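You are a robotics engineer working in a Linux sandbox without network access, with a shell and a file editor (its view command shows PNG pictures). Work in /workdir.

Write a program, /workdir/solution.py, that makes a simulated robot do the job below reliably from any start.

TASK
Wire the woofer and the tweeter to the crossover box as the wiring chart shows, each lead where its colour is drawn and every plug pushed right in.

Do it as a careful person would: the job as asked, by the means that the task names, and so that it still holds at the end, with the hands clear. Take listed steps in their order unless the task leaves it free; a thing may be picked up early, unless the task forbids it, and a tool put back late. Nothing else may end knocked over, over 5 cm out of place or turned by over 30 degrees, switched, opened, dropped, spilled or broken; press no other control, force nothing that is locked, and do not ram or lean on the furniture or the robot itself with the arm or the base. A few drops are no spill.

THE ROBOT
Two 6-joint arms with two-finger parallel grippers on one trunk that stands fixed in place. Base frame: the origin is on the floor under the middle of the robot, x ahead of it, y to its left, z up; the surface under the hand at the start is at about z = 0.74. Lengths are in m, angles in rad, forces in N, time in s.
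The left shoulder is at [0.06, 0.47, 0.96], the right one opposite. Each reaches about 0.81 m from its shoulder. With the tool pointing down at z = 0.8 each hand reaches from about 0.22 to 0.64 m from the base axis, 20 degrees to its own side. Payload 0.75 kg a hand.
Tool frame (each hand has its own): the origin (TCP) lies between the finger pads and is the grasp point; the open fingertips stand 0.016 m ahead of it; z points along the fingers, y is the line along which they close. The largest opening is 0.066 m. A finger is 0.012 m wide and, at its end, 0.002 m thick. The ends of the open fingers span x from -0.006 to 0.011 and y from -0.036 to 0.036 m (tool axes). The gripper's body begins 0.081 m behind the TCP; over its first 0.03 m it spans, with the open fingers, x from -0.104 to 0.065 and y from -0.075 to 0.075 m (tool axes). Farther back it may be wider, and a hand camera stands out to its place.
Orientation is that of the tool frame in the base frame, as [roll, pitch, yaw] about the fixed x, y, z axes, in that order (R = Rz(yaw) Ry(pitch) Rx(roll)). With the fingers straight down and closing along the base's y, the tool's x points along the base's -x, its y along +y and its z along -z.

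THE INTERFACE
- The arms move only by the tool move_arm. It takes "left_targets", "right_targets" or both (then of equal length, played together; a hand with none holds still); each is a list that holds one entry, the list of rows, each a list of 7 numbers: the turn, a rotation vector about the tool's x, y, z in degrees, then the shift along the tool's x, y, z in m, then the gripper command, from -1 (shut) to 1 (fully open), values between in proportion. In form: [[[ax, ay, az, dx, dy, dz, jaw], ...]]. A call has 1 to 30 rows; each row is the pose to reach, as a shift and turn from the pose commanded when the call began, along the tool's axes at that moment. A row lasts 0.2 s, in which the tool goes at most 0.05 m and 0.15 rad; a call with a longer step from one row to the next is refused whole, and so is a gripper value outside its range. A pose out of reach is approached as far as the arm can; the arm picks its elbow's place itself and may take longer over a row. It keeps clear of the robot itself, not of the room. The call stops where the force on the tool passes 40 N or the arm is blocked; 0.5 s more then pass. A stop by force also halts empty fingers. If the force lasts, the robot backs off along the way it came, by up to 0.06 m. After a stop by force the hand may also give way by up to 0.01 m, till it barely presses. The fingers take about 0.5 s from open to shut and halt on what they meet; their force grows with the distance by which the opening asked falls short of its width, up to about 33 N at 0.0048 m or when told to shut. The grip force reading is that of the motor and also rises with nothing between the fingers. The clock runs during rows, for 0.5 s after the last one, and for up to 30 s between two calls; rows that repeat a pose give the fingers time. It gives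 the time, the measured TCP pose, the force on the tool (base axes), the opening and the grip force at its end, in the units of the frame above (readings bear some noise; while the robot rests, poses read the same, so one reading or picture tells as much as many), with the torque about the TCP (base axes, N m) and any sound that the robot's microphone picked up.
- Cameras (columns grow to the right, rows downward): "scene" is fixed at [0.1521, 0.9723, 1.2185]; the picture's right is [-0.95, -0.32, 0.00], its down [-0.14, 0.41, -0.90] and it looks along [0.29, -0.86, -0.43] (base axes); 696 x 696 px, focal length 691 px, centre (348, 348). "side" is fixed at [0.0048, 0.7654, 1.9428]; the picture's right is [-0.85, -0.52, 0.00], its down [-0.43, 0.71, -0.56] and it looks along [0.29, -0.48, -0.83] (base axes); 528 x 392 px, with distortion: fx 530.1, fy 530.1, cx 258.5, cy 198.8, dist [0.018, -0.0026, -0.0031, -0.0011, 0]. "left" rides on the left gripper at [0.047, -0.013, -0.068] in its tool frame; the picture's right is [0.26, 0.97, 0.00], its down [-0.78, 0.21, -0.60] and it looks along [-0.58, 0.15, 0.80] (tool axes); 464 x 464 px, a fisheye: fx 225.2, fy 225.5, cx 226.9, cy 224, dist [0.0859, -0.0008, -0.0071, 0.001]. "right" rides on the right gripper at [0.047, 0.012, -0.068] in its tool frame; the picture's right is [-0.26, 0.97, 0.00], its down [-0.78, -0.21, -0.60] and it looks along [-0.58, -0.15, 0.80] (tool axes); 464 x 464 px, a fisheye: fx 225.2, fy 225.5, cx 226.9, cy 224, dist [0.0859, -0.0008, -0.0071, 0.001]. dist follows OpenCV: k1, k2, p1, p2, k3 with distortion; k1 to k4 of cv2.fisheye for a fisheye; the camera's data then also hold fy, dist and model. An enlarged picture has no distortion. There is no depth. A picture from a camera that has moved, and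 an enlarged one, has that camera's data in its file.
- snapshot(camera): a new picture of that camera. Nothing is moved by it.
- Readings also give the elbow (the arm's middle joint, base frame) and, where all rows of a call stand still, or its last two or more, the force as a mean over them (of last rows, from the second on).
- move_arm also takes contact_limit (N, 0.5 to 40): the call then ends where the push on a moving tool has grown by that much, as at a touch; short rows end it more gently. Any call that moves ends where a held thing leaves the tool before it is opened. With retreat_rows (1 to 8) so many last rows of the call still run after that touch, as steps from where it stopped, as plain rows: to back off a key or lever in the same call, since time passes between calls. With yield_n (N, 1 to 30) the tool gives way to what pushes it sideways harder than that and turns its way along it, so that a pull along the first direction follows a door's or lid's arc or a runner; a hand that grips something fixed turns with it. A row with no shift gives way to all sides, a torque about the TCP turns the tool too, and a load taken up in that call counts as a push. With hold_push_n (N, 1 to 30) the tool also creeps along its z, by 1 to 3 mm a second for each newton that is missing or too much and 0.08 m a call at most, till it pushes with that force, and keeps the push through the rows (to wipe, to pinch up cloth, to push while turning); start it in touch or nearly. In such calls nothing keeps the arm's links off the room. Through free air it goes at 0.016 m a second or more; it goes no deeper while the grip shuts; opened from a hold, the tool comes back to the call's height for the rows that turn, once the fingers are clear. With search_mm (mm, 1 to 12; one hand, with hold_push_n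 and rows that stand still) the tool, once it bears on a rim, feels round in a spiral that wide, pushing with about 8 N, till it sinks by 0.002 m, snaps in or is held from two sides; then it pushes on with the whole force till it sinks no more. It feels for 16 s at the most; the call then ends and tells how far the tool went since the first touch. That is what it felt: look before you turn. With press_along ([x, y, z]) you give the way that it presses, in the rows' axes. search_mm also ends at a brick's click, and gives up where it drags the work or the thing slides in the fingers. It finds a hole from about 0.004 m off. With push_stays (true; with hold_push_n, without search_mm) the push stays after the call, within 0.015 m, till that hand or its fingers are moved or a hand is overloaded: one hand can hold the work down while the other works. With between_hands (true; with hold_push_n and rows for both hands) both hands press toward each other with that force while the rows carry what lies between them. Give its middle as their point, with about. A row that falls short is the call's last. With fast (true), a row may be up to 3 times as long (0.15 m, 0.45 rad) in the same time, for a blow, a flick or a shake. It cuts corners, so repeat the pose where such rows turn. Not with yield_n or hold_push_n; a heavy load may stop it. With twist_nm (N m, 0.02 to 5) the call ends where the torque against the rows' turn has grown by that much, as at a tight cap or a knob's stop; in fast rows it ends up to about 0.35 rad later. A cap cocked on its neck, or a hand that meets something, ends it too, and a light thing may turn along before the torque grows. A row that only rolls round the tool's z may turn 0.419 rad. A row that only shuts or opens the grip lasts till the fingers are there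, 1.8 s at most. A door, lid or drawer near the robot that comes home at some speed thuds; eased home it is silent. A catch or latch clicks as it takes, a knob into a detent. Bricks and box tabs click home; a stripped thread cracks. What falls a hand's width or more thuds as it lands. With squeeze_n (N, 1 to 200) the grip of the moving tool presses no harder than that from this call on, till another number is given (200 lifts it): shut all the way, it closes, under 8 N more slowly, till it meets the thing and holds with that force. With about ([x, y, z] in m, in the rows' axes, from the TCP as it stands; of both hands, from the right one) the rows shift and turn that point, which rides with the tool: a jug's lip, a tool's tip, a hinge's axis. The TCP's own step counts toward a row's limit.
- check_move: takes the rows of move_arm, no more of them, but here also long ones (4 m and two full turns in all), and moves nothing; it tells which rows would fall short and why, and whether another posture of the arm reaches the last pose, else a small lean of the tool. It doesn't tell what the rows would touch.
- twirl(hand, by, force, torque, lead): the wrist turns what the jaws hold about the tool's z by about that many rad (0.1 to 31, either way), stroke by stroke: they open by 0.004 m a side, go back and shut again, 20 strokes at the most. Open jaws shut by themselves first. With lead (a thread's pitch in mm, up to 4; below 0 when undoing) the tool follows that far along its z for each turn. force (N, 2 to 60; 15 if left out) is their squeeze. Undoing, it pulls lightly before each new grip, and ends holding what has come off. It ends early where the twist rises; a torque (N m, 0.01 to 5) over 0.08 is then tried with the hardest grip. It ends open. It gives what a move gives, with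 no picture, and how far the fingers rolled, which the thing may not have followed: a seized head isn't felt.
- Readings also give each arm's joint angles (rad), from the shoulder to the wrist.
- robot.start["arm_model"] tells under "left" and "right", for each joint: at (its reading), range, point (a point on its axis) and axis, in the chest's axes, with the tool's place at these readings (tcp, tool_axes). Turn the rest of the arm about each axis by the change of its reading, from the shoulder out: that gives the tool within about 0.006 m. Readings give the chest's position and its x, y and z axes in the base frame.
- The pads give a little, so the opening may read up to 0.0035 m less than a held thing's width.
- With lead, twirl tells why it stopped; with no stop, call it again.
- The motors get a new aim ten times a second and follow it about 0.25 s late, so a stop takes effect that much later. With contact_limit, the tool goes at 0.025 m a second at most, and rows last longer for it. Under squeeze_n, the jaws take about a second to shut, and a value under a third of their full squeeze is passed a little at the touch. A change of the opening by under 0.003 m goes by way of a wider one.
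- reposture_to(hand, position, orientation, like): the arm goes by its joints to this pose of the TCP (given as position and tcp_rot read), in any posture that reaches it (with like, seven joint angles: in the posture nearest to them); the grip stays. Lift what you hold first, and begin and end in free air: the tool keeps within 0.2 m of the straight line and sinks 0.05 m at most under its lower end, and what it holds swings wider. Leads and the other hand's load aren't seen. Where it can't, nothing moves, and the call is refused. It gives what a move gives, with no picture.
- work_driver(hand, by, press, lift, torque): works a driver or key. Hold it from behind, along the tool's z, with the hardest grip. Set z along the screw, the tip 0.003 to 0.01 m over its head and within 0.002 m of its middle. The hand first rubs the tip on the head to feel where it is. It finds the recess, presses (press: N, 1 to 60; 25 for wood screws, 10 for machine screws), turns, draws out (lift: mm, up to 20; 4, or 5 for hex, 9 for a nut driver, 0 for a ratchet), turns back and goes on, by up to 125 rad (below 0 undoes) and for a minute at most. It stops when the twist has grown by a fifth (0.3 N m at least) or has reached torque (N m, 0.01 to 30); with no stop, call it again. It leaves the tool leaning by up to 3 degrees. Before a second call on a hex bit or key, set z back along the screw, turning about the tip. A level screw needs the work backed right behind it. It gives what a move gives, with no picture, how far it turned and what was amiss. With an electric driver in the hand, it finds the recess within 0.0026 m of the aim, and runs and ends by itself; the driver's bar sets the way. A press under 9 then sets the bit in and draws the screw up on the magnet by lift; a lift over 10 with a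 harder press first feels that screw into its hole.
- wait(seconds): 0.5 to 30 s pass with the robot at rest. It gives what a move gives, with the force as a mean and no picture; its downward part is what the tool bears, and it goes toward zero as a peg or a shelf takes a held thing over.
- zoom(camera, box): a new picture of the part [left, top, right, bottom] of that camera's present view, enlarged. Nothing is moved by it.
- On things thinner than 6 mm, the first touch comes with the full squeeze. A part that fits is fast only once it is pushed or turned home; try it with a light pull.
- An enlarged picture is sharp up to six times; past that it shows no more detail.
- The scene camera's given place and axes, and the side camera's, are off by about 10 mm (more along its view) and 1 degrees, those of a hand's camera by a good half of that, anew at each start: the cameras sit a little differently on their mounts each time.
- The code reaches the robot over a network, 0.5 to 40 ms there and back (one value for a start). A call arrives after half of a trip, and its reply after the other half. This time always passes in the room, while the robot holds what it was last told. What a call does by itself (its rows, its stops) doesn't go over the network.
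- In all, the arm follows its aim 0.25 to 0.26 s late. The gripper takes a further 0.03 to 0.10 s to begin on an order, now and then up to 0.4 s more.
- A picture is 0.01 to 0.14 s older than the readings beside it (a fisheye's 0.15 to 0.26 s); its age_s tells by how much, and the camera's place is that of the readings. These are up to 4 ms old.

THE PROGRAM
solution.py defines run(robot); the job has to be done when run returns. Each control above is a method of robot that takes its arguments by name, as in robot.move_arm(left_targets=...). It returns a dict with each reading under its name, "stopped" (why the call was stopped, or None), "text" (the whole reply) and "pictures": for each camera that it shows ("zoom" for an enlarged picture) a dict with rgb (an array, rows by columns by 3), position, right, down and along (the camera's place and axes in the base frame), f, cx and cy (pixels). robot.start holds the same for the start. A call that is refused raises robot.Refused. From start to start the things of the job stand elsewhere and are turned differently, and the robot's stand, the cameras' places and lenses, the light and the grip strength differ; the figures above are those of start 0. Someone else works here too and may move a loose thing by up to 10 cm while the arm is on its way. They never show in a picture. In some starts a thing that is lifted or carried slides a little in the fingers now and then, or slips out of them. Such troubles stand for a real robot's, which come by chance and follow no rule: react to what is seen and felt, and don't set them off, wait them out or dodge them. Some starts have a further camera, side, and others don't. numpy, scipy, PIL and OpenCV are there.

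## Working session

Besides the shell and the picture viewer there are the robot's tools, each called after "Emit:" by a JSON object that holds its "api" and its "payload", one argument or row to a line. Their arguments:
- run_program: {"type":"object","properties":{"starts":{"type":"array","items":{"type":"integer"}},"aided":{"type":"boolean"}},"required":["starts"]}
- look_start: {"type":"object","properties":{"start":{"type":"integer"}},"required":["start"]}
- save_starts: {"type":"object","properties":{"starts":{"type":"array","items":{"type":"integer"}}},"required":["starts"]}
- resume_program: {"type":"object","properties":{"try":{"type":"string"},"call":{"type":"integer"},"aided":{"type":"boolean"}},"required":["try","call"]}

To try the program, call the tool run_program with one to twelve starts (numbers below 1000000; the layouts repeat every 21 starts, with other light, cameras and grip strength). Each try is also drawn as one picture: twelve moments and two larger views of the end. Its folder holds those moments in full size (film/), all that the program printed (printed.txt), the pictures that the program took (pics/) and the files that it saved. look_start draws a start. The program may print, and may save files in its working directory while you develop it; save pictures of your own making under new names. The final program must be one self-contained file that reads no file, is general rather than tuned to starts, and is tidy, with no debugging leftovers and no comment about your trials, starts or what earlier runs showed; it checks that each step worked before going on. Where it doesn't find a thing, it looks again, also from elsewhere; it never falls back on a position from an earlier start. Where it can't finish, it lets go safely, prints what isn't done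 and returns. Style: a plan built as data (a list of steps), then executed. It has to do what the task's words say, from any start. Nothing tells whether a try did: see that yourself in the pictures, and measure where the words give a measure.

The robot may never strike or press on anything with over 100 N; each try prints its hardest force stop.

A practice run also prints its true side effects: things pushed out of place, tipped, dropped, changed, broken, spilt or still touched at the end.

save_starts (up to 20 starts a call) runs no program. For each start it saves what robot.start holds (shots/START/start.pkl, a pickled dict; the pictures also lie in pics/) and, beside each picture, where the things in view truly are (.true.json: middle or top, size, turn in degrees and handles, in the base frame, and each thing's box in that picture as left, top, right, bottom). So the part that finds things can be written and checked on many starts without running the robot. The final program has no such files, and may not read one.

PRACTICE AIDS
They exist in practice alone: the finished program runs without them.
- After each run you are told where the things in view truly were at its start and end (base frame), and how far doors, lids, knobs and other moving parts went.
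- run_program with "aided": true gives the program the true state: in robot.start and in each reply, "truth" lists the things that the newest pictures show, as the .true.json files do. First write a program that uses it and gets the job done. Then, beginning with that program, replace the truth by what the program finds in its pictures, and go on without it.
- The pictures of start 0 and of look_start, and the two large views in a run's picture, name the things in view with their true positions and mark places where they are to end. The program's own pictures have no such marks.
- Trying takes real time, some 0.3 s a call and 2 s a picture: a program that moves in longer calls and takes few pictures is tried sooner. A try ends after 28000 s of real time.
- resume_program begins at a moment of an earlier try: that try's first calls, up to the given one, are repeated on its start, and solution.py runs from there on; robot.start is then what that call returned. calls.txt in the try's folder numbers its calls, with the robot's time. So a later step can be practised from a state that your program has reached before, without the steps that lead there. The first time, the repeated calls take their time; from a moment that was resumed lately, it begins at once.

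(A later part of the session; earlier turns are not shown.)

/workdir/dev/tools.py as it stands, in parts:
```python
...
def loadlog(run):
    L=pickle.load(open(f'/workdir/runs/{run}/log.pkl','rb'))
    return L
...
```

```bash
cd /workdir/dev; cat d_job.py
```

```text
# ---------------------------------------------------------------- the job

CLEAR = TABLE + 0.125
NAMES = [box + pole for box in ("woofer", "LOW", "HIGH", "tweeter") for pole in (" +", " -")]
HALF_FRONTS = (0.08, 0.066, 0.066, 0.08)
BOX_TOP = 0.05
RIGHT_IN = 1.0 * MM
AIMS = MM * np.array([[0, 0.4], [0, 2.2], [0, -1.4], [2, 0.4], [-2, 0.4], [0, 4], [0, -3.2]])


class Job:
    def __init__(self, robot):
        self.robot = robot
        self.arms = [Arm(robot, "left"), Arm(robot, "right")]
        self.working = None
        self.pairs = []
        self.chart = None
        self.loose = {colour: [] for colour in COLOURS}
        self.missed = []
        self.gaps = {}
        self.hold = None
        self.taken_from = None

    # ------------------------------------------------------------ the bench as known

    def socket(self, index):
        return self.pairs[index // 2] @ pose((0, SOCKET_SIDE * (1 - 2 * (index % 2)), 0))

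    def plugged(self, index):
        """The pose of the plug that sticks in a socket."""
        return self.socket(index) @ pose((-self.gaps[index], 0, 0)) @ SEATED

    def plugged_solids(self):
        return [apply(self.plugged(index), solid * [1.05, 1.3, 1.3]) for index in self.gaps for solid in PLUG_SOLIDS[:2]]

    def open_sockets(self, colour):
        return [index for index in range(8) if self.chart[index] == colour and index not in self.gaps]

    def on_bench(self, points):
        """Which points lie on the open table before the boxes."""
        free = (np.abs(points[:, 1]) < 0.65) & (points[:, 0] > 0.15)
        for pair in self.pairs:
            local = apply(inv(pair), points)
            free &= (local[:, 0] < -2 * MM) | (np.abs(local[:, 1]) > 0.11)
        return free & (points[:, 0] < max(pair[0, 3] for pair in self.pairs) + 0.06)

    def room(self, tool, opening, plugs=()):
        """The least distance from a hand to the boxes and to these plugs."""
        points, gaps = hand_points(tool, opening), []
        for pair, half in zip(self.pairs, HALF_FRONTS):
            x, y, z = apply(inv(pair), points).T
            gaps.append(np.max([-x, np.abs(y) - half, z - BOX_TOP], 0).min())
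        for plug in plugs:
            x, y, z = apply(inv(plug), points).T
            gaps.append(np.linalg.norm([x - np.clip(x, -0.03, FRONT), y, z], axis=0).min() - HALF_WIDTH)
        return min(gaps)

    def best_hold(self, plug, index):
        """The hold with which a plug that lies there is most easily taken and put into that socket."""
        holds, others = [], [self.plugged(other) for other in self.gaps if other != index]
        for arm in self.arms:
            for pitch in np.array([16, 21, 26, 31, 37]) * DEG:
                tool, taking = inv(plug_in_hand(pitch)), 0
                if plug is not None:
                    taking = max(arm.strain(shifted(plug @ tool, (0, 0, lift))) for lift in (0, 0.11))
                    taking += min(3, max(0, 1 - self.room(plug @ tool, 24 * MM, others) / (4 * MM)))
                for lean in np.array([0, 10, 20]) * DEG * -arm.outward:
                    seated = self.socket(index) @ pose((5 * MM, 0, 0), (lean, 0, 0)) @ SEATED @ tool
                    putting = max(arm.strain(shifted(seated, by)) for by in ((0, 0, 0), (-0.02, 0, 0.075)))
                    holds.append(Hold(taking + putting + 1.2 * pitch ** 2 + 2 * lean ** 2, arm, inv(tool), lean))
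                    if putting == 0 or taking > 4:
                        break
        return min(holds, key=lambda hold: hold.cost)

    # ------------------------------------------------------------ getting about

    def park(self, arm):
        arm.travel(hand_pose((0.32, 0.44 * arm.outward, 0.97), pitch=10 * DEG), CLEAR + 0.03, FULL_OPENING)

    def use(self, arm):
        """Makes room for this arm."""
        if self.working not in (None, arm):
            self.park(self.working)
        self.working = arm
        return arm

    def clear_hands(self):
        if self.working:
            self.park(self.working)
        self.working = None

    def let_go(self):
        """Lays a plug that is in the hand back on the table, and lifts the open hand."""
        arm, hold, self.hold = self.working, self.hold, None
        if arm is None:
            return
        arm.grip(0 if hold else max(arm.opening, 24 * MM))
        if hold and arm.opening > 3 * MM and self.taken_from is not None:
            arm.go(arm.tool @ pose(-0.02 * hold.plug[:3, 0]), rest=0)
            arm.travel(shifted(self.taken_from, (0, 0, 0.02)), CLEAR - 0.03, rest=0)
            arm.go(shifted(self.taken_from, (0, 0, 2 * MM)), pace=0.008, rest=0)
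        arm.grip(26 * MM)
        arm.go(shifted(arm.tool, (-0.006, 0, max(0.01, CLEAR - arm.tool[2, 3]))), pace=0.02)

    # ------------------------------------------------------------ looking round

    def calibrate_cameras(self):
        for arm in self.arms:
            self.park(arm)
            for turn in (25, -50, 0):
                picture = self.robot.snapshot(camera=arm.side)["pictures"][arm.side]
                mount = calibrate_mount(picture, arm.mount, arm.opening)
                if mount is not None:
                    arm.mount = mount
                    break
                arm.go(arm.tool @ pose(turn=(0, 0, turn * DEG)))
            else:
                raise Trouble(f"the {arm.side} camera does not show its fingers")

    def find_boxes(self):
        sightings = []
        for x, places in ((0.36, (0.29, 0.07)), (0.33, (0.4, 0.17))):
            for arm in self.arms:
                for y in np.multiply(places, arm.outward):
                    self.use(arm).travel(hand_pose((x, y, 0.88), pitch=42 * DEG), CLEAR, FULL_OPENING)
                    for side in (0.075, -0.075):
                        view = arm.look(np.array([0.52, y + side, TABLE + SOCKET_HEIGHT]), 0.26)
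                        sightings += [Sighting(arm, fit) for fit in find_pairs(view)]
            if len(group_sightings(sightings)) == 4:
                break
        else:
            raise Trouble("the four pairs of sockets are not all in sight")
        self.pairs = calibrate(self.arms, sightings)
        for arm in self.arms[::-1]:
            for pair in self.pairs[::-arm.outward]:
                spot = pair @ hand_pose((-0.085, 0, 0.05), pitch=22 * DEG)
                if arm.strain(spot) < 1:
                    self.use(arm).travel(spot, CLEAR)
                    sightings += [Sighting(arm, fit) for fit in find_pairs(arm.look(pair[:3, 3] - (0, 0, 0.01), 0.14))]
        self.pairs = calibrate(self.arms, sightings)
        note("pairs", pairs=self.pairs, n=len(sightings), offsets=[a.offsets for a in self.arms])  #DEV
        if len(self.pairs) != 4 or abs(apart(*self.pairs[1:3]) - 0.128) > 0.012:
            raise Trouble("the sockets seen are not those of a crossover between two speakers")

    def read_wiring(self):
        crossover = upright((self.pairs[1] + self.pairs[2]) / 2)
        for arm in sorted(self.arms, key=lambda arm: -arm.outward * crossover[1, 3]):
            for back, yaw in ((0.14, 0), (0.2, 8), (0.2, -8)):
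                spot = crossover @ hand_pose((-back, -0.02 * arm.outward, 0.14), (yaw - 5 * arm.outward) * DEG, 35 * DEG)
                self.use(arm).travel(spot, CLEAR, FULL_OPENING)
                self.chart = read_chart(arm.look(apply(crossover, (0.25, 0, 0.13)), 0.48), crossover)
                if self.chart:
                    return
        raise Trouble("the wiring chart could not be read")

    def note_plugs(self, view, colours):
        """Adds what a view shows to the loose plugs, kept as (score, pose) with the surest first."""
        view.hidden += hull_mask(view, self.plugged_solids(), 1)
        found = find_plugs(view, colours, self.on_bench)
        note("plugs", found=[(c, s, f.pose, f.share) for c, s, f in found], fits=[(f.pose, f.points, f.good, f.seen) for _, _, f in found])  #DEV
        for colour in colours:
            fresh = [(score - 0.1 * sum(apart(fit.pose, spot) < 0.02 for spot in self.missed), lying(fit.pose))
                     for seen, score, fit in found if seen == colour]
            kept = []
            for score, plug in sorted(fresh + self.loose[colour], key=lambda entry: -entry[0]):
                if score > 0.45 and all(np.linalg.norm(apply(inv(other), plug[:3, 3]) / (3, 1, 1)) > 0.011 for _, other in kept):
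                    kept.append((score, plug))
            self.loose[colour] = kept[:len(self.open_sockets(colour))]

    def find_leads(self, colours=tuple(COLOURS), near=0.5):
        """Looks the table over, beginning near that y, till the loose plugs of these colours are found."""

        def lacking(sure):
            return [c for c in colours if sum(score > sure for score, _ in self.loose[c]) < len(self.open_sockets(c))]

        self.loose.update({colour: [] for colour in colours})
        for x, pitch, places in ((0.31, 12, (0.06, 0.24, 0.42)), (0.27, 2, (0.13, 0.33, 0.53)), (0.38, 20, (0.08, 0.2, 0.36))):
            for y in sorted(np.r_[places, np.negative(places)], key=lambda y: abs(y - near)):
                arm = self.use(self.arms[int(y < 0)])
                arm.travel(hand_pose((x, y, 0.92), pitch=pitch * DEG), CLEAR, FULL_OPENING)
                self.note_plugs(arm.look(), lacking(0.8))
                if not lacking(0.66):
                    break
            note("loose", loose=self.loose)  #DEV
            if not lacking(0.55):
                return
        if lacking(0):
            raise Trouble(f"not all {' and '.join(lacking(0))} plugs are in sight")

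    def plug_for(self, index):
        """Where the plug for a socket lies: of a lead's two, the left one goes to the left socket."""
        colour = self.chart[index]
        if len(self.loose[colour]) < len(self.open_sockets(colour)):
            self.find_leads([colour], self.socket(index)[1, 3])
        return sorted((plug for _, plug in self.loose[colour]), key=lambda T: -T[1, 3])[self.open_sockets(colour).index(index)]

    def sight_pair(self, arm, index):
        """Finds the pair with this socket again, and gives the view."""
        pair = self.pairs[index // 2]
        for reach, size in ((8 * MM, 0.125), (45 * MM, 0.22), (0.11, 0.36)):
            view = arm.look(apply(pair, (-0.008, 0, -0.008)), size)
            fingers = view.hidden
            in_hand = [apply(arm.tool @ self.hold.plug, solid) for solid in PLUG_SOLIDS] if self.hold else []
            view.hidden = fingers + hull_mask(view, self.plugged_solids() + in_hand, 2)
            steps = span(reach, 1.5 * MM if reach < 0.02 else 2.5 * MM)
            moves = grid(steps, steps, span(2 * MM * (reach < 0.02), 2 * MM), span(8 * DEG * (reach > 0.02), 4 * DEG))
            poses = [pair @ level(move[:3], move[3]) for move in moves]
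            scores = np.concatenate([pair_scores(view, part) for part in np.array_split(poses, len(poses) // 2000 + 1)])
            fit = fit_pair(view, poses[np.argmax(scores)], [5 * MM, 5 * MM, 2 * MM, 0.5 * DEG, 0.5 * DEG, 2 * DEG])
            note("fit", what="pair", fits=[(fit.pose, fit.points, fit.good, fit.seen)], change=np.r_[(inv(pair) @ fit.pose)[:3, 3], turn_of(inv(pair) @ fit.pose)], share=fit.share, cov=fit.covariance, score=scores.max(), pose=fit.pose, index=index)  #DEV
            view.hidden = fingers
            if fit.good.sum() >= 45 and fit.share > 0.6:
                moved = upright(fit.pose) @ inv(upright(pair))
                if index // 2 in (1, 2):
                    self.pairs[3 - index // 2] = moved @ self.pairs[3 - index // 2]
                self.pairs[index // 2] = fit.pose
                if apart(pair, fit.pose) < 0.02:
                    return view
                raise Trouble(f"the box with the socket {NAMES[index]} has moved")
        raise Trouble(f"the socket {NAMES[index]} is not in sight")

    def measure_gap(self, view, index):
        """Notes how much of the pin still shows at a socket, or that no plug is in it."""
        colour, shifts = self.chart[index], grid(np.arange(-14, 1) * MM, [0], [0])
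        fit = track_plug(view, colour, self.socket(index) @ SEATED, shifts, grid(span(30 * DEG, 10 * DEG), [0], [0]),
                         [10 * MM, 0.4 * MM, 0.4 * MM, 20 * DEG, 1.5 * DEG, 1.5 * DEG], pin=False)
        note("fit", what="gap", fits=[(fit.pose, fit.points, fit.good, fit.seen)], change=fit.change, share=fit.share, index=index)  #DEV
        self.gaps.pop(index, None)
        if fit.share > 0.45:
            self.gaps[index] = max(0, -fit.change[0])

    def inspect(self, *indices):
        """Looks at sockets of one pair from above."""
        hold = self.best_hold(None, indices[0])
        spot = self.socket(indices[0]) @ pose(turn=(hold.lean, 0, 0)) @ SEATED @ inv(hold.plug)
        aside = np.mean([self.socket(index)[:3, 3] for index in indices], 0) - self.socket(indices[0])[:3, 3]
        self.use(hold.arm).travel(shifted(spot, aside + (-0.006, 0, 0.06)), CLEAR - 0.02, FULL_OPENING)
        view = self.sight_pair(hold.arm, indices[0])
        for index in indices:
            self.measure_gap(view, index)

    # ------------------------------------------------------------ taking a plug

    def come_over(self, index):
        """Brings a hand over the plug for a socket; gives the plug's pose and the hold for it."""
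        colour = self.chart[index]
        for _ in range(5):
            plug = self.plug_for(index)
            hold = self.best_hold(plug, index)
            arm = self.use(hold.arm)
            arm.travel(pose((0, 0, 0.11)) @ plug @ pose((-0.02, 0, 0)) @ inv(hold.plug), CLEAR, FULL_OPENING)
            self.loose[colour] = [(min(score, 0.6), T) for score, T in self.loose[colour] if T is not plug]
            self.note_plugs(arm.look(plug[:3, 3], 0.26), [colour])
            if all(apart(T, plug) > 0.03 for _, T in self.loose[colour]):
                self.missed.append(plug)
            elif len(self.loose[colour]) == len(self.open_sockets(colour)) and apart(self.plug_for(index), plug) < 0.03:
                hold = self.best_hold(self.plug_for(index), index)
                if hold.arm is arm:
                    return self.plug_for(index), hold
        raise Trouble(f"the {colour} plug could not be made out")

    def follow_plug(self, arm, colour, plug, reach):
        """The pose of a plug on the table, from close by."""
        view = arm.look(plug[:3, 3], 0.075 + 2 * reach)
        fit = track_plug(view, colour, plug, grid(span(reach, MM), span(reach, MM), [0]),
                         grid([0], [0], span(9 * DEG, 3 * DEG)), [reach, reach, 1.2 * MM, 2 * DEG, 1.5 * DEG, 6 * DEG])
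        note("fit", what="follow", fits=[(fit.pose, fit.points, fit.good, fit.seen)], share=fit.share, change=fit.change, pose=fit.pose, colour=colour)  #DEV
        if fit.share < 0.5:
            self.missed.append(plug)
            raise Trouble(f"the {colour} plug is not where it lay")
        return fit.pose

    def take(self, index):
        colour = self.chart[index]
        plug, hold = self.come_over(index)
        note("hold", index=index, cost=hold.cost, side=hold.arm.side, plug=hold.plug, lean=hold.lean)  #DEV
        if hold.cost > 4:
            raise Trouble(f"no hand can take the {colour} plug as it lies")
        arm, tool = hold.arm, inv(hold.plug)
        arm.travel(shifted(plug @ tool, (0, 0, 0.024)), CLEAR - 0.04, 24 * MM)
        plug = self.follow_plug(arm, colour, plug, 8 * MM)
        for _ in range(3):
            arm.go(shifted(lying(plug) @ tool, (0, 0, 0.012 * (arm.tool[2, 3] > TABLE + 0.03))), lying(plug) @ tool, pace=0.007)
            plug = self.follow_plug(arm, colour, plug, 4 * MM)
            off = np.abs((inv(lying(plug)) @ arm.tool @ hold.plug)[:3, 3])
            if np.all(off < MM * np.array([2.5, 2.5, 1.8])):
                break
        self.hold, self.taken_from = hold._replace(plug=inv(arm.tool) @ plug), arm.tool
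        arm.grip(0)
        arm.go(shifted(arm.tool, (0, 0, 0.05)), pace=0.015)
        self.check_hold(colour)

    def check_hold(self, colour):
        """Sees that the plug is in the hand, and how it sits there."""
        arm, plug = self.hold.arm, self.hold.plug
        if not 9 * MM < arm.opening < 13.5 * MM:
            raise Trouble(f"the fingers are {arm.opening / MM:.0f} mm apart, which is not the width of a plug")
        guess = arm.tool @ hand_inverse(plug)
        view = arm.look(apply(guess, (3 * MM, 0, 0)), 0.07)
        fit = fit_plug(view, colour, guess, [1.5 * MM, 0.3 * MM, 0.7 * MM, 2 * DEG, 1.5 * DEG, 0.7 * DEG])
        if fit.share < 0.75 or abs(fit.change[4]) > 2.5 * DEG:
            fit = track_plug(view, colour, guess, grid(span(8 * MM, MM), [0], span(3 * MM, MM)),
                             grid([0], span(25 * DEG, 5 * DEG), [0]), [4 * MM, 0.3 * MM, 1.5 * MM, 2 * DEG, 8 * DEG, 0.7 * DEG])
        note("fit", what="hold", fits=[(fit.pose, fit.points, fit.good, fit.seen)], held=inv(arm.tool) @ fit.pose, share=fit.share, cov=fit.covariance, change=fit.change, pose=fit.pose, colour=colour)  #DEV
        if fit.share < 0.5:
            raise Trouble(f"the {colour} plug does not show between the fingers as it should")
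        self.hold = self.hold._replace(plug=inv(arm.tool) @ fit.pose)

    # ------------------------------------------------------------ plugging in

    def tool_for(self, index, tip):
        """The tool's pose that has the pin along the socket's axis, with its tip there in the socket's frame."""
        return self.socket(index) @ pose(tip - TIP, (self.hold.lean, 0, 0)) @ inv(self.hold.plug)

    def tip(self, index):
        return apply(inv(self.socket(index)) @ self.hold.arm.tool @ self.hold.plug, TIP)

    def run_up(self, index, depths, aim):
        """Steps along the axis through free air; gives the force that the joints' friction shows meanwhile."""
        arm, forces = self.hold.arm, []
        for depth in depths:
            arm.go(self.tool_for(index, np.r_[depth, aim]), pace=0.006, gain=0.7)
            note("step", what="run", tip=self.tip(index), force=arm.force)  #DEV
            forces.append(arm.force)
        return np.mean(forces[-3:], 0)

    def push(self, index, aim, drag, farthest):
        """Pushes the plug in step by step, giving way sideways once the pin is in; False if it meets the rim."""
        arm, sag, owed = self.hold.arm, self.hold.arm.sag, 0
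        tip, load = self.tip(index), np.zeros(3)
        try:
            for _ in range(30):
                across = aim if tip[0] < 4 * MM else tip[1:] + np.clip(load[1:] * (0.4, 0.15), -1.2, 1.2) * MM
                arm.go(self.tool_for(index, np.r_[tip[0] + 2.5 * MM, across]), pace=0.006, gain=0.8)
                gained, tip = self.tip(index)[0] - tip[0], self.tip(index)
                load = self.socket(index)[:3, :3].T @ (arm.force - drag)
                owed += 2.5 * MM - gained
                note("step", what="push", tip=tip, force=load, owed=owed)  #DEV
                if tip[0] < 7 * MM and owed > 5.5 * MM:
                    return False
                if tip[0] > farthest or load[0] < -23 or (tip[0] > PIN - 1.5 * MM and gained < 0.6 * MM and load[0] < -11):
                    break
            return True
        finally:
            arm.relax(sag)

    def put_in(self, index):
        arm, colour = self.hold.arm, self.chart[index]
        arm.travel(self.tool_for(index, np.array([-0.035, 0, 0.075])), CLEAR, rest=0)
        for aim in AIMS:
            arm.go(self.tool_for(index, np.array([-0.022, 0, 0.075])), self.tool_for(index, np.array([0.002, 0, 0.075])))
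            self.sight_pair(arm, index)
            arm.go(*(self.tool_for(index, np.array(tip)) for tip in ((-0.024, 0, 0.065), (-0.03, *aim), (-0.02, *aim))), pace=0.02)
            self.check_hold(colour)
            if self.room(self.tool_for(index, np.array([PIN, 0, 0])), 12 * MM) < 1.5 * MM:
                raise Trouble(f"the {colour} plug has slid too far in the fingers")
            drag = self.run_up(index, MM * np.array([-14, -9, -5, -2]), aim)
            if self.push(index, aim, drag, PIN + 4 * MM):
                return self.leave(index)
            arm.go(self.tool_for(index, np.r_[-0.02, self.tip(index)[1:]]), pace=0.008, rest=0)
        raise Trouble(f"the {colour} plug does not find the socket {NAMES[index]}")

    def leave(self, index):
        """Lets go of a plug in its socket, and looks how far it is in."""
        arm, colour = self.hold.arm, self.chart[index]
        if self.taken_from is not None:
            self.loose[colour] = sorted(self.loose[colour], key=lambda entry: apart(entry[1], self.taken_from))[1:]
        self.hold, self.gaps[index] = None, 0
        arm.grip(24 * MM)
        arm.go(shifted(arm.tool, (-0.004, 0, 0.025)), pace=0.015, rest=0)
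        arm.go(shifted(arm.tool, (-0.002, 0, 0.035)), opening=FULL_OPENING, rest=3)
        self.measure_gap(self.sight_pair(arm, index), index)

    def press_home(self, index):
        """Takes hold of a plug that sticks in its socket, and pushes it right in."""
        self.hold, self.taken_from = self.best_hold(None, index), None
        arm, depth = self.use(self.hold.arm), PIN - self.gaps[index]
        arm.travel(self.tool_for(index, np.array([depth - 0.012, 0, 0.03])), CLEAR - 0.02, 26 * MM, rest=0)
        arm.go(self.tool_for(index, np.array([depth - 0.012, 0, 0])), pace=0.01, rest=0)
        drag = self.run_up(index, depth + MM * np.array([-7, -3, 0]), (0, 0))
        self.hold = self.hold._replace(plug=self.hold.plug @ pose((depth - self.tip(index)[0], 0, 0)))
        arm.grip(0)
        self.push(index, (0, 0), drag, PIN + 12 * MM)
        self.leave(index)

    # ------------------------------------------------------------ the steps

    def is_home(self, index):
        return self.gaps.get(index, 1) < RIGHT_IN

    def connect(self, index):
        """Sees to it that the plug which the chart shows at a socket is right in."""
        if index not in self.gaps:
            self.take(index)
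            self.put_in(index)
        for _ in range(2):
            if index in self.gaps and not self.is_home(index):
                self.press_home(index)
        if not self.is_home(index):
            raise Trouble(f"the {self.chart[index]} plug is not right in the socket {NAMES[index]}")

    def wiring_steps(self):
        lies = [self.plug_for(index) for index in range(8)]
        goals = [self.socket(index) @ SEATED for index in range(8)]
        return [Step(f"the {self.chart[index]} plug in {NAMES[index]}", self.connect, (index,))
                for index in wiring_order(self.chart, lies, goals)]


def hand_inverse(plug):
    """A plug's pose in the tool frame once the shut fingers have set it straight."""
    return pose(plug[:3, 3] * [1, 0, 1]) @ inv(hand_pose((0, 0, 0), pitch=np.arctan2(plug[2, 0], -plug[0, 0])))


Step = namedtuple("Step", "name action arguments", defaults=[()])


def execute(job, plan, tries):
    """Runs the steps, each up to so many times; gives those that did not work."""
    failed = []
    for step in plan:
        for _ in range(tries):
            try:
                note("step", what="begin", name=step.name)  #DEV
                step.action(*step.arguments)
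                break
            except (Trouble, job.robot.Refused) as trouble:
                print(f"{step.name}: {trouble}")
                note("trouble", text=f"{step.name}: {trouble}")  #DEV
                try:
                    job.let_go()
                except (Trouble, job.robot.Refused) as trouble:
                    print(f"letting go: {trouble}")
        else:
            failed.append(step)
    return failed


def run(robot):
    job = Job(robot)
    survey = [Step("the hand cameras", job.calibrate_cameras), Step("the boxes", job.find_boxes),
              Step("the chart", job.read_wiring), Step("the leads", job.find_leads)]
    if not any(execute(job, [step], 2) for step in survey):
        wiring = job.wiring_steps()
        checks = [Step(f"a look at {NAMES[index][:-2]}", job.inspect, (index, index + 1)) for index in (6, 4, 2, 0)]
        for _ in range(2):
            execute(job, wiring, 3)
            execute(job, checks, 2)
            if all(map(job.is_home, range(8))):
                break
    execute(job, [Step("the hands clear", job.clear_hands)], 2)
    undone = [NAMES[index] for index in range(8) if not job.is_home(index)]
    print("Not done: the plugs for " + ", ".join(undone) if undone else "All eight plugs are right in.")
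```

```bash
cd /workdir/dev; cat z_dev.py show.py tools.py
```

```text
#DEV-BEGIN
import pickle, traceback, copy
np.set_printoptions(linewidth=200, suppress=True, precision=1)
LOG = []
LAST = {}


def note(kind, **what):
    if "reply" in what:
        what["truth"] = what["reply"].get("truth")
        what["reply"] = {k: v for k, v in what["reply"].items() if k not in ("pictures", "truth", "arm_model")}
    if "view" in what:
        what.pop("view")
        what.update(pic=LAST["pic"], truth=LAST["truth"])
    LOG.append(dict(kind=kind, call=LAST.get("n", 0), **copy.deepcopy(what)))


class Spy:
    def __init__(self, robot):
        self.r, self.start, self.Refused = robot, robot.start, robot.Refused

    def __getattr__(self, name):
        def call(**kw):
            reply = getattr(self.r, name)(**kw)
            LAST["n"] = LAST.get("n", 0) + 1
            if reply.get("pictures"):
                pic = dict(list(reply["pictures"].values())[0])
                pic["rgb"] = cv2.imencode(".png", pic["rgb"])[1]
                LAST.update(pic=pic, truth=reply.get("truth"))
            return reply
        return call


_run = run


def run(robot):
    note("start", start={k: v for k, v in robot.start.items() if k != "pictures"}, lens={s: {k: v for k, v in robot.start["pictures"][s].items() if k != "rgb"} for s in ("left", "right")})
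    try:
        _run(Spy(robot))
    except Exception:
        print(traceback.format_exc())
    try:
        for cam in ("scene",):
            p = robot.snapshot(camera=cam)
            note("end", truth=p.get("truth"))
    except Exception:
        pass
    pickle.dump(LOG, open("log.pkl", "wb"))
#DEV-END
"""show.py RUN first last [cols size]: the looks of a run with the fits made on them"""
from tools import *
from types import SimpleNamespace as S
g=ns('a_vision.py')
run=sys.argv[1]
if not os.path.exists('/workdir/runs/'+run): run=os.path.basename(sorted(glob.glob('/workdir/runs/'+run+'*'))[-1])
L=loadlog(run)
sel=sys.argv[2]
cols=int(sys.argv[3]) if len(sys.argv)>3 else 4; size=int(sys.argv[4]) if len(sys.argv)>4 else 400
looks=[i for i,e in enumerate(L) if e['kind']=='look']
if ':' in sel:
    a,b=sel.split(':'); a=int(a or 0); b=int(b or 10**6)
    pick=looks[a:] if a<0 else [i for i in looks if a<=L[i]['call']<=b]
else: pick=[i for i in looks if str(L[i]['call']) in sel.split(',')]
ims=[]
for i in pick:
    e=L[i]; v=g['View'](pic_of(e),e['tool']@e['mount'])
    v.hidden+=g['hull_mask'](v,g['finger_solids'](e['tool'],e['opening']),1)
    fits=[];txt=f"{e['call']} {e['side']} op{e['opening']*1000:.1f}"
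    for f in L[i+1:]:
        if f['kind']=='look': break
        if 'fits' in f:
            fits+=[S(pose=a,points=b,good=c,seen=d) for a,b,c,d in f['fits']]
            if f['kind']=='fit': txt+=f"\n{f['what']} {f['share']:.2f} "+(np.array2string(f['change']*np.r_[[1000]*3,[57.3]*3],precision=1) if 'change' in f else '')
            else: txt+='\n'+' '.join(f"{c} {s:.2f}/{sh:.2f}" for c,s,_,sh in f['found'])
    ims.append(draw(v,fits,hidden=v.hidden,text=txt,gamma=0.7,k=size/464))
montage(ims,min(cols,len(ims)),size)
print(len(ims),'pictures')
import sys, pickle, json, glob, os
sys.path.insert(0,'/workdir/dev')
from PIL import Image
import numpy as np, cv2
np.set_printoptions(linewidth=200,suppress=True,precision=2)
def loadpic(path):
    p=json.load(open(path+'.json')); p['rgb']=np.array(Image.open(path+'.png').convert('RGB')); return p
def given(p):
    T=np.eye(4); u,_,v=np.linalg.svd(np.array([p['right'],p['down'],p['along']],float).T); T[:3,:3]=u@v; T[:3,3]=p['position']; return T
def montage(ims,cols,size=464,out='/workdir/tmp/m.jpg'):
    o=[]
    for im in ims:
        im=np.clip(im,0,255).astype(np.uint8)
        if im.ndim==2: im=np.dstack([im]*3)
        h,w=im.shape[:2]; k=size/max(h,w)
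        im=cv2.resize(im,(int(w*k),int(h*k)),interpolation=cv2.INTER_AREA if k<1 else cv2.INTER_CUBIC)
        c=np.zeros((size,size,3),np.uint8); c[:im.shape[0],:im.shape[1]]=im; o.append(c)
    while len(o)%cols: o.append(np.zeros_like(o[0]))
    Image.fromarray(np.vstack([np.hstack(o[i:i+cols]) for i in range(0,len(o),cols)])).save(out,quality=88)
def draw(view,fits=(),hidden=None,text='',gamma=0.8,k=1):
    im=(255*np.clip(view.rgb/255,0,1)**gamma).astype(np.uint8).copy()
    if k!=1: im=cv2.resize(im,None,fx=k,fy=k,interpolation=cv2.INTER_CUBIC)
    if hidden is not None:
        cv2.drawContours(im,[(c*k).astype(np.int32) for c in cv2.findContours((hidden>.5).astype(np.uint8),cv2.RETR_LIST,cv2.CHAIN_APPROX_NONE)[0]],-1,(255,0,255),1)
    for f in fits:
        q=view.project(f.points@f.pose[:3,:3].T+f.pose[:3,3])*k
        for p,g,s in zip(q,f.good,f.seen):
            if np.all(np.abs(p)<5000): cv2.circle(im,(int((p[0]-.5)*16),int((p[1]-.5)*16)),14,(0,255,0) if g else (255,128,0) if s else (0,200,255),-1,cv2.LINE_AA,4)
    for i,t in enumerate(text.split('\n')): cv2.putText(im,t,(3,13+14*i),0,0.42,(0,0,0),3); cv2.putText(im,t,(3,13+14*i),0,0.42,(255,255,0),1)
    return im
def loadlog(run):
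    L=pickle.load(open(f'/workdir/runs/{run}/log.pkl','rb'))
    return L
def pic_of(e):
    p=dict(e['pic']); p['rgb']=cv2.imdecode(p['rgb'],1); return p
def ns(*parts):
    g={'note':lambda *a,**k:None}
    for p in parts: exec(compile(open('/workdir/dev/'+p).read(),p,'exec'),g)
    return g
def plot(series,xl,yl,title='',size=300,lines=False):
    im=np.full((size,size,3),255,np.uint8)
    f=lambda x,y:(int((x-xl[0])/(xl[1]-xl[0])*size),int(size-(y-yl[0])/(yl[1]-yl[0])*size))
    cv2.line(im,f(0,yl[0]),f(0,yl[1]),(180,)*3); cv2.line(im,f(xl[0],0),f(xl[1],0),(180,)*3); cv2.rectangle(im,(0,0),(size-1,size-1),(0,0,0))
    cols=[(255,0,0),(0,0,255),(0,160,0),(200,120,0),(160,0,160),(0,160,160)]
    for k,(X,Y) in enumerate(series):
        P=[f(np.clip(x,*xl),np.clip(y,*yl)) for x,y in zip(X,Y)]
        for p in P: cv2.circle(im,p,2,cols[k%6],-1)
        if lines: cv2.polylines(im,[np.array(P)],False,cols[k%6])
    cv2.putText(im,title,(3,12),0,.4,(0,0,0)); return im
```

```bash
cd /workdir/dev; ls ../runs/014_start0; cat ../runs/014_start0/printed.txt | head -40; cat > tl.py <<'EOF'
"""tl.py RUN [first last]: a timeline of a run"""
from tools import *
run=sys.argv[1]
if not os.path.exists('/workdir/runs/'+run): run=os.path.basename(sorted(glob.glob('/workdir/runs/'+run+'*'))[-1])
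L=loadlog(run)
a=int(sys.argv[2]) if len(sys.argv)>2 else 0; b=int(sys.argv[3]) if len(sys.argv)>3 else 10**6
full=len(sys.argv)>4
t=0; steps=[]
K=np.r_[[1000]*3,[57.3]*3]
def flush():
    global steps
    if steps:
        r=[e for e in steps if e['what']=='run']; p=[e for e in steps if e['what']=='push']
        if full:
            for e in steps: print('     ',e['call'],e['what'],(e['tip']*1000).round(1),e['force'].round(1),round(e.get('owed',0)*1000,1))
        elif p: print(f"    {steps[0]['call']}-{steps[-1]['call']} run->{(r[-1]['tip']*1000).round(1) if r else ''} push n={len(p)} end {(p[-1]['tip']*1000).round(1)} F {p[-1]['force'].round(0)} minFx {min(e['force'][0] for e in p):.0f} owed {p[-1]['owed']*1000:.1f}")
    steps=[]
for e in L:
    if e['kind']=='send': t=e['reply']['t']
    if not a<=e['call']<=b: continue
    k=e['kind']
    if k=='step' and e['what'] in('run','push'): steps.append(e); continue
    if k in('send','go','look'):
        if k=='send' and e['reply']['stopped']: flush(); print('   ',e['call'],'STOP',e['reply']['stopped'][:100])
        continue
    flush()
    if k=='step': print(e['call'],f't={t:.0f}',e['name'])
    elif k=='trouble': print('   ',e['call'],'TROUBLE',e['text'][:150])
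    elif k=='hold': print('   ',e['call'],'hold',e['side'],f"cost {e['cost']:.2f} lean {e['lean']*57.3:.0f} pitch {np.arctan2(e['plug'][2,0],-e['plug'][0,0])*57.3:.0f}")
    elif k=='fit' and (full or e['what'] in('gap',) or e['share']<0.7): print('   ',e['call'],e['what'],e.get('index',''),e.get('colour',''),f"{e['share']:.2f}",(e['change']*K).round(1))
    elif k=='plugs' and full: print('   ',e['call'],'plugs',[(c,round(s,2),(T[:2,3]*1000).round(),round(np.arctan2(T[1,0],T[0,0])*57.3)) for c,s,T,_ in e['found']])
flush(); print('t',t)
EOF
python3 tl.py 014_start0
```

```text
calls.txt
film
film.png
log.pkl
pics
printed.txt
solution.py
the black plug in woofer -: the black plug is not right in the socket woofer -
letting go: 1.0060606060606059 is not a number from -1 to 1
the black plug in woofer -: the black plug is not right in the socket woofer -
the black plug in woofer -: the black plug is not right in the socket woofer -
letting go: 1.0060606060606059 is not a number from -1 to 1
the black plug in LOW -: the black plug is not right in the socket LOW -
letting go: 1.0060606060606059 is not a number from -1 to 1
the black plug in LOW -: the black plug is not right in the socket LOW -
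letting go: 1.0060606060606059 is not a number from -1 to 1
the black plug in LOW -: the black plug could not be made out
letting go: 1.0060606060606059 is not a number from -1 to 1
a look at tweeter: the right arm stopped in row 15 (right hand): the force on the tool passed its limit at 44 N (the readings are from after the stop); the commanded pose is now the measured one
the black plug in woofer -: the black plug is not right in the socket woofer -
the black plug in woofer -: the black plug is not right in the socket woofer -
the black plug in woofer -: the black plug is not where it lay
All eight plugs are right in.
0 t=0 the hand cameras
4 t=8 the boxes
26 t=44 the chart
28 t=49 the leads
34 t=62 the red plug in woofer +
    36 hold left cost 0.43 lean -0 pitch 16
    49-65 run->[-2.3 -1.3  0. ] push n=13 end [18.3  0.3 -0.5] F [-18.   1.   7.] minFx -18 owed 11.9
    70 gap 0  0.94 [-0.3  0.   0.  -0.1  0.3 -0.1]
70 t=107 the black plug in woofer -
    72 hold left cost 0.09 lean -0 pitch 16
    85-100 run->[-1.8  0.2  0. ] push n=12 end [18.5  0.4 -0.5] F [-15.   2.   7.] minFx -15 owed 9.6
    105 gap 1  0.49 [-7.6  0.1  0.   2.1 -0.2  0.5]
    108-119 run->[10.1  0.5  0.1] push n=8 end [12.2  0.2 -2.2] F [-25.   3.   8.] minFx -25 owed 18.4
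    124 gap 1  0.49 [-8.4  0.   0.   1.6 -0.2  0.5]
    127-138 run->[ 9.3 -0.4  0.6] push n=8 end [12.2 -0.1 -2.1] F [-23.   2.  10.] minFx -23 owed 17.4
    143 gap 1  0.52 [-8.   0.3  0.  10.1 -0.1  0.4]
    143 TROUBLE the black plug in woofer -: the black plug is not right in the socket woofer -
143 t=190 the black plug in woofer -
    146-157 run->[10.2 -0.   0.2] push n=8 end [12.9  0.2 -2.4] F [-23.   3.  11.] minFx -23 owed 17.6
    162 gap 1  0.46 [-9.8  0.   0.   0.9 -0.3  0.4]
    165-177 run->[ 9.5 -0.   0.7] push n=9 end [12.7  0.4 -1.5] F [-24.   1.   9.] minFx -24 owed 19.8
    182 gap 1  0.52 [-9.8  0.   0.   1.2 -0.4  0.4]
    182 TROUBLE the black plug in woofer -: the black plug is not right in the socket woofer -
185 t=239 the black plug in woofer -
    188-201 run->[7.9 0.2 0. ] push n=10 end [13.8  0.  -3.3] F [-25.   2.   8.] minFx -25 owed 19.4
    206 gap 1  0.46 [-10.5   0.1   0.    0.9  -0.3   0.5]
    209-219 run->[ 6.9 -0.1  0.2] push n=7 end [ 9.  -0.1 -2.6] F [-23.   4.  10.] minFx -23 owed 16.1
    224 gap 1  0.50 [-8.3  0.   0.   1.5 -0.2  0.4]
    224 TROUBLE the black plug in woofer -: the black plug is not right in the socket woofer -
224 t=282 the black plug in LOW -
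    226 hold left cost 0.17 lean -0 pitch 16
    241-258 run->[-2.3 -0.2 -0. ] push n=14 end [18.  -0.2 -0.7] F [-15.   2.   4.] minFx -15 owed 14.8
    263 gap 3  0.49 [-5.5  0.2 -0.   2.5  0.1  0.7]
    266-279 run->[11.7 -0.9 -0.5] push n=10 end [15.7 -0.3 -2.7] F [-24.   8.  10.] minFx -24 owed 22.1
    284 gap 3  0.51 [-9.3  0.  -0.   2.1  0.1  0.9]
    287-300 run->[ 9.  -0.6  0.6] push n=10 end [11.  -0.4 -2.5] F [-25.   8.   9.] minFx -25 owed 22.7
    305 gap 3  0.48 [-7.5  0.1 -0.   3.8 -0.   0.4]
    305 TROUBLE the black plug in LOW -: the black plug is not right in the socket LOW -
305 t=377 the black plug in LOW -
    308-322 run->[10.7  0.1  0.5] push n=11 end [13.1 -0.5 -1.8] F [-24.   4.   8.] minFx -24 owed 25.1
    327 gap 3  0.45 [-8.5  0.   0.   2.3 -0.2  0.7]
    327 TROUBLE the black plug in LOW -: the black plug is not right in the socket LOW -
327 t=401 the black plug in LOW -
    484 TROUBLE the black plug in LOW -: the black plug could not be made out
484 t=770 the red plug in LOW +
    486 hold left cost 0.77 lean -0 pitch 16
    501-516 run->[-1.5  0.3  0.2] push n=12 end [18.1 -0.  -0.3] F [-15.   3.   6.] minFx -15 owed 10.4
    521 gap 2  0.80 [-1.6  0.  -0.  -0.3  0.4  0.4]
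    524-530 run->[16.3  0.4  0.1] push n=3 end [17.   0.1 -0.4] F [-14.   3.   7.] minFx -14 owed 7.0
    535 gap 2  0.80 [-0.1 -0.1  0.  -0.7  0.2  0.3]
535 t=833 the yellow plug in HIGH +
    537 hold left cost 0.09 lean -0 pitch 16
    550-568 run->[-2.1 -0.7 -0.4] push n=15 end [18.1 -0.3 -0.2] F [-14.   3.   3.] minFx -14 owed 17.3
    573 gap 4  0.85 [-0.1 -0.  -0.  -0.1  0.2  0.5]
573 t=875 the blue plug in tweeter +
    576 hold right cost 0.09 lean 0 pitch 16
    591-608 run->[-1.7  0.7  0.8] push n=14 end [18.  -0.  -0.1] F [-14.  -4.   4.] minFx -14 owed 15.3
    613 gap 6  0.71 [-0.2 -0.1  0.  -3.1 -0.4 -0.8]
613 t=924 the yellow plug in tweeter -
    615 hold right cost 0.99 lean 0 pitch 31
    630-646 run->[-1.   0.6  1.3] push n=13 end [17.4 -0.7  0.1] F [-16.  -3.   5.] minFx -16 owed 14.1
    651 gap 7  0.98 [-0.1  0.1  0.1  2.4 -0.9 -0.1]
651 t=967 the blue plug in HIGH -
    655 hold right cost 0.60 lean 20 pitch 21
    672-694 run->[-2.4  1.3  1.3] push n=19 end [22.4  3.3 -3. ] F [-17. -12.   4.] minFx -21 owed 22.7
    699 gap 5  0.99 [-6.2  0.1  0.1  9.9 -0.7  0. ]
    703-722 run->[12.3 -0.3  0.3] push n=16 end [27.3 -5.7 -1.1] F [-14.   1.   3.] minFx -14 owed 24.6
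    727 gap 5  0.79 [-0.   0.5  0.1 11.5 -0.4  0.1]
727 t=1064 a look at tweeter
    729 STOP stopped in row 15 (right hand): the force on the tool passed its limit at 44 N (the readings are fro
    729 TROUBLE a look at tweeter: the right arm stopped in row 15 (right hand): the force on the tool passed its limit at 44 N (the readings are from after the stop)
732 t=1077 a look at tweeter
    734 gap 6  0.99 [ 0.1  0.2  0.  -2.3 -0.2  0.1]
    734 gap 7  0.89 [ 0.2  0.1 -0.1  6.7  0.3 -0.7]
734 t=1080 a look at HIGH
    737 gap 4  0.95 [-0.2 -0.1  0.1 -3.8 -0.1  0.4]
    737 gap 5  0.98 [-0.3  0.3  0.2 -8.5  0.4 -0.6]
737 t=1089 a look at LOW
    739 gap 2  0.85 [-0.1  0.2  0.  -3.   0.5  0.2]
    739 gap 3  0.68 [ 0.1 -0.  -0.  -2.6  0.  -0.2]
739 t=1091 a look at woofer
    741 gap 0  0.93 [-0.  -0.   0.  -2.9  0.2  0.4]
    741 gap 1  0.50 [-5.  -0.1 -0.  -0.1  0.2 -0.1]
741 t=1094 the red plug in woofer +
741 t=1094 the black plug in woofer -
    744-755 run->[13.4  1.  -0.1] push n=8 end [13.4 -0.3 -2.7] F [-24.   2.  10.] minFx -24 owed 18.5
    760 gap 1  0.52 [-8.5 -0.   0.   1.5 -0.3  0.6]
    763-775 run->[ 9.7 -0.4  0.2] push n=9 end [12.3 -0.2 -2.7] F [-24.   2.   8.] minFx -24 owed 19.7
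    780 gap 1  0.54 [-9.9  0.1  0.   9.  -0.2  0.9]
    780 TROUBLE the black plug in woofer -: the black plug is not right in the socket woofer -
783 t=1142 the black plug in woofer -
    786-797 run->[ 8.5  0.7 -0.5] push n=8 end [10.5  0.2 -3. ] F [-24.   2.   9.] minFx -24 owed 17.7
    802 gap 1  0.42 [-10.5  -0.    0.    1.1  -0.    0.4]
    802 TROUBLE the black plug in woofer -: the black plug is not right in the socket woofer -
805 t=1167 the black plug in woofer -
    851 hold left cost 0.09 lean -0 pitch 16
    853 follow  black 0.20 [ 1.2  0.2  0.1  0.3 -0.2 -1.9]
    853 TROUBLE the black plug in woofer -: the black plug is not where it lay
856 t=1280 the black plug in LOW -
856 t=1280 the red plug in LOW +
856 t=1280 the yellow plug in HIGH +
856 t=1280 the blue plug in tweeter +
856 t=1280 the yellow plug in tweeter -
856 t=1280 the blue plug in HIGH -
856 t=1280 a look at tweeter
    859 gap 6  0.72 [ 0.4  0.4  0.1 14.3 -0.5  0.8]
    859 gap 7  0.94 [ 0.1  0.2 -0.   7.7 -0.3 -0.5]
859 t=1288 a look at HIGH
    862 gap 4  0.94 [-0.2 -0.1  0.  -2.2  0.3  0.6]
    862 gap 5  0.95 [-0.4  0.2  0.2 -9.2  0.4 -0.4]
862 t=1298 a look at LOW
    864 gap 2  0.84 [-0.   0.2 -0.1 -2.2  0.9  0.2]
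    864 gap 3  0.69 [ 0.1 -0.  -0.  -3.1  0.  -0.3]
864 t=1300 a look at woofer
    866 gap 0  0.95 [-0.1 -0.1 -0.  -1.7  0.4  0.6]
    866 gap 1  0.62 [-0.2 -0.1  0.   0.1  0.1 -0.5]
866 t=1304 the hands clear
t 1306.9
```

```bash
cd /workdir/dev; python3 show.py 014_start0 70,105,263,521,739,741,699,866 4 460
```

```text
8 pictures
```

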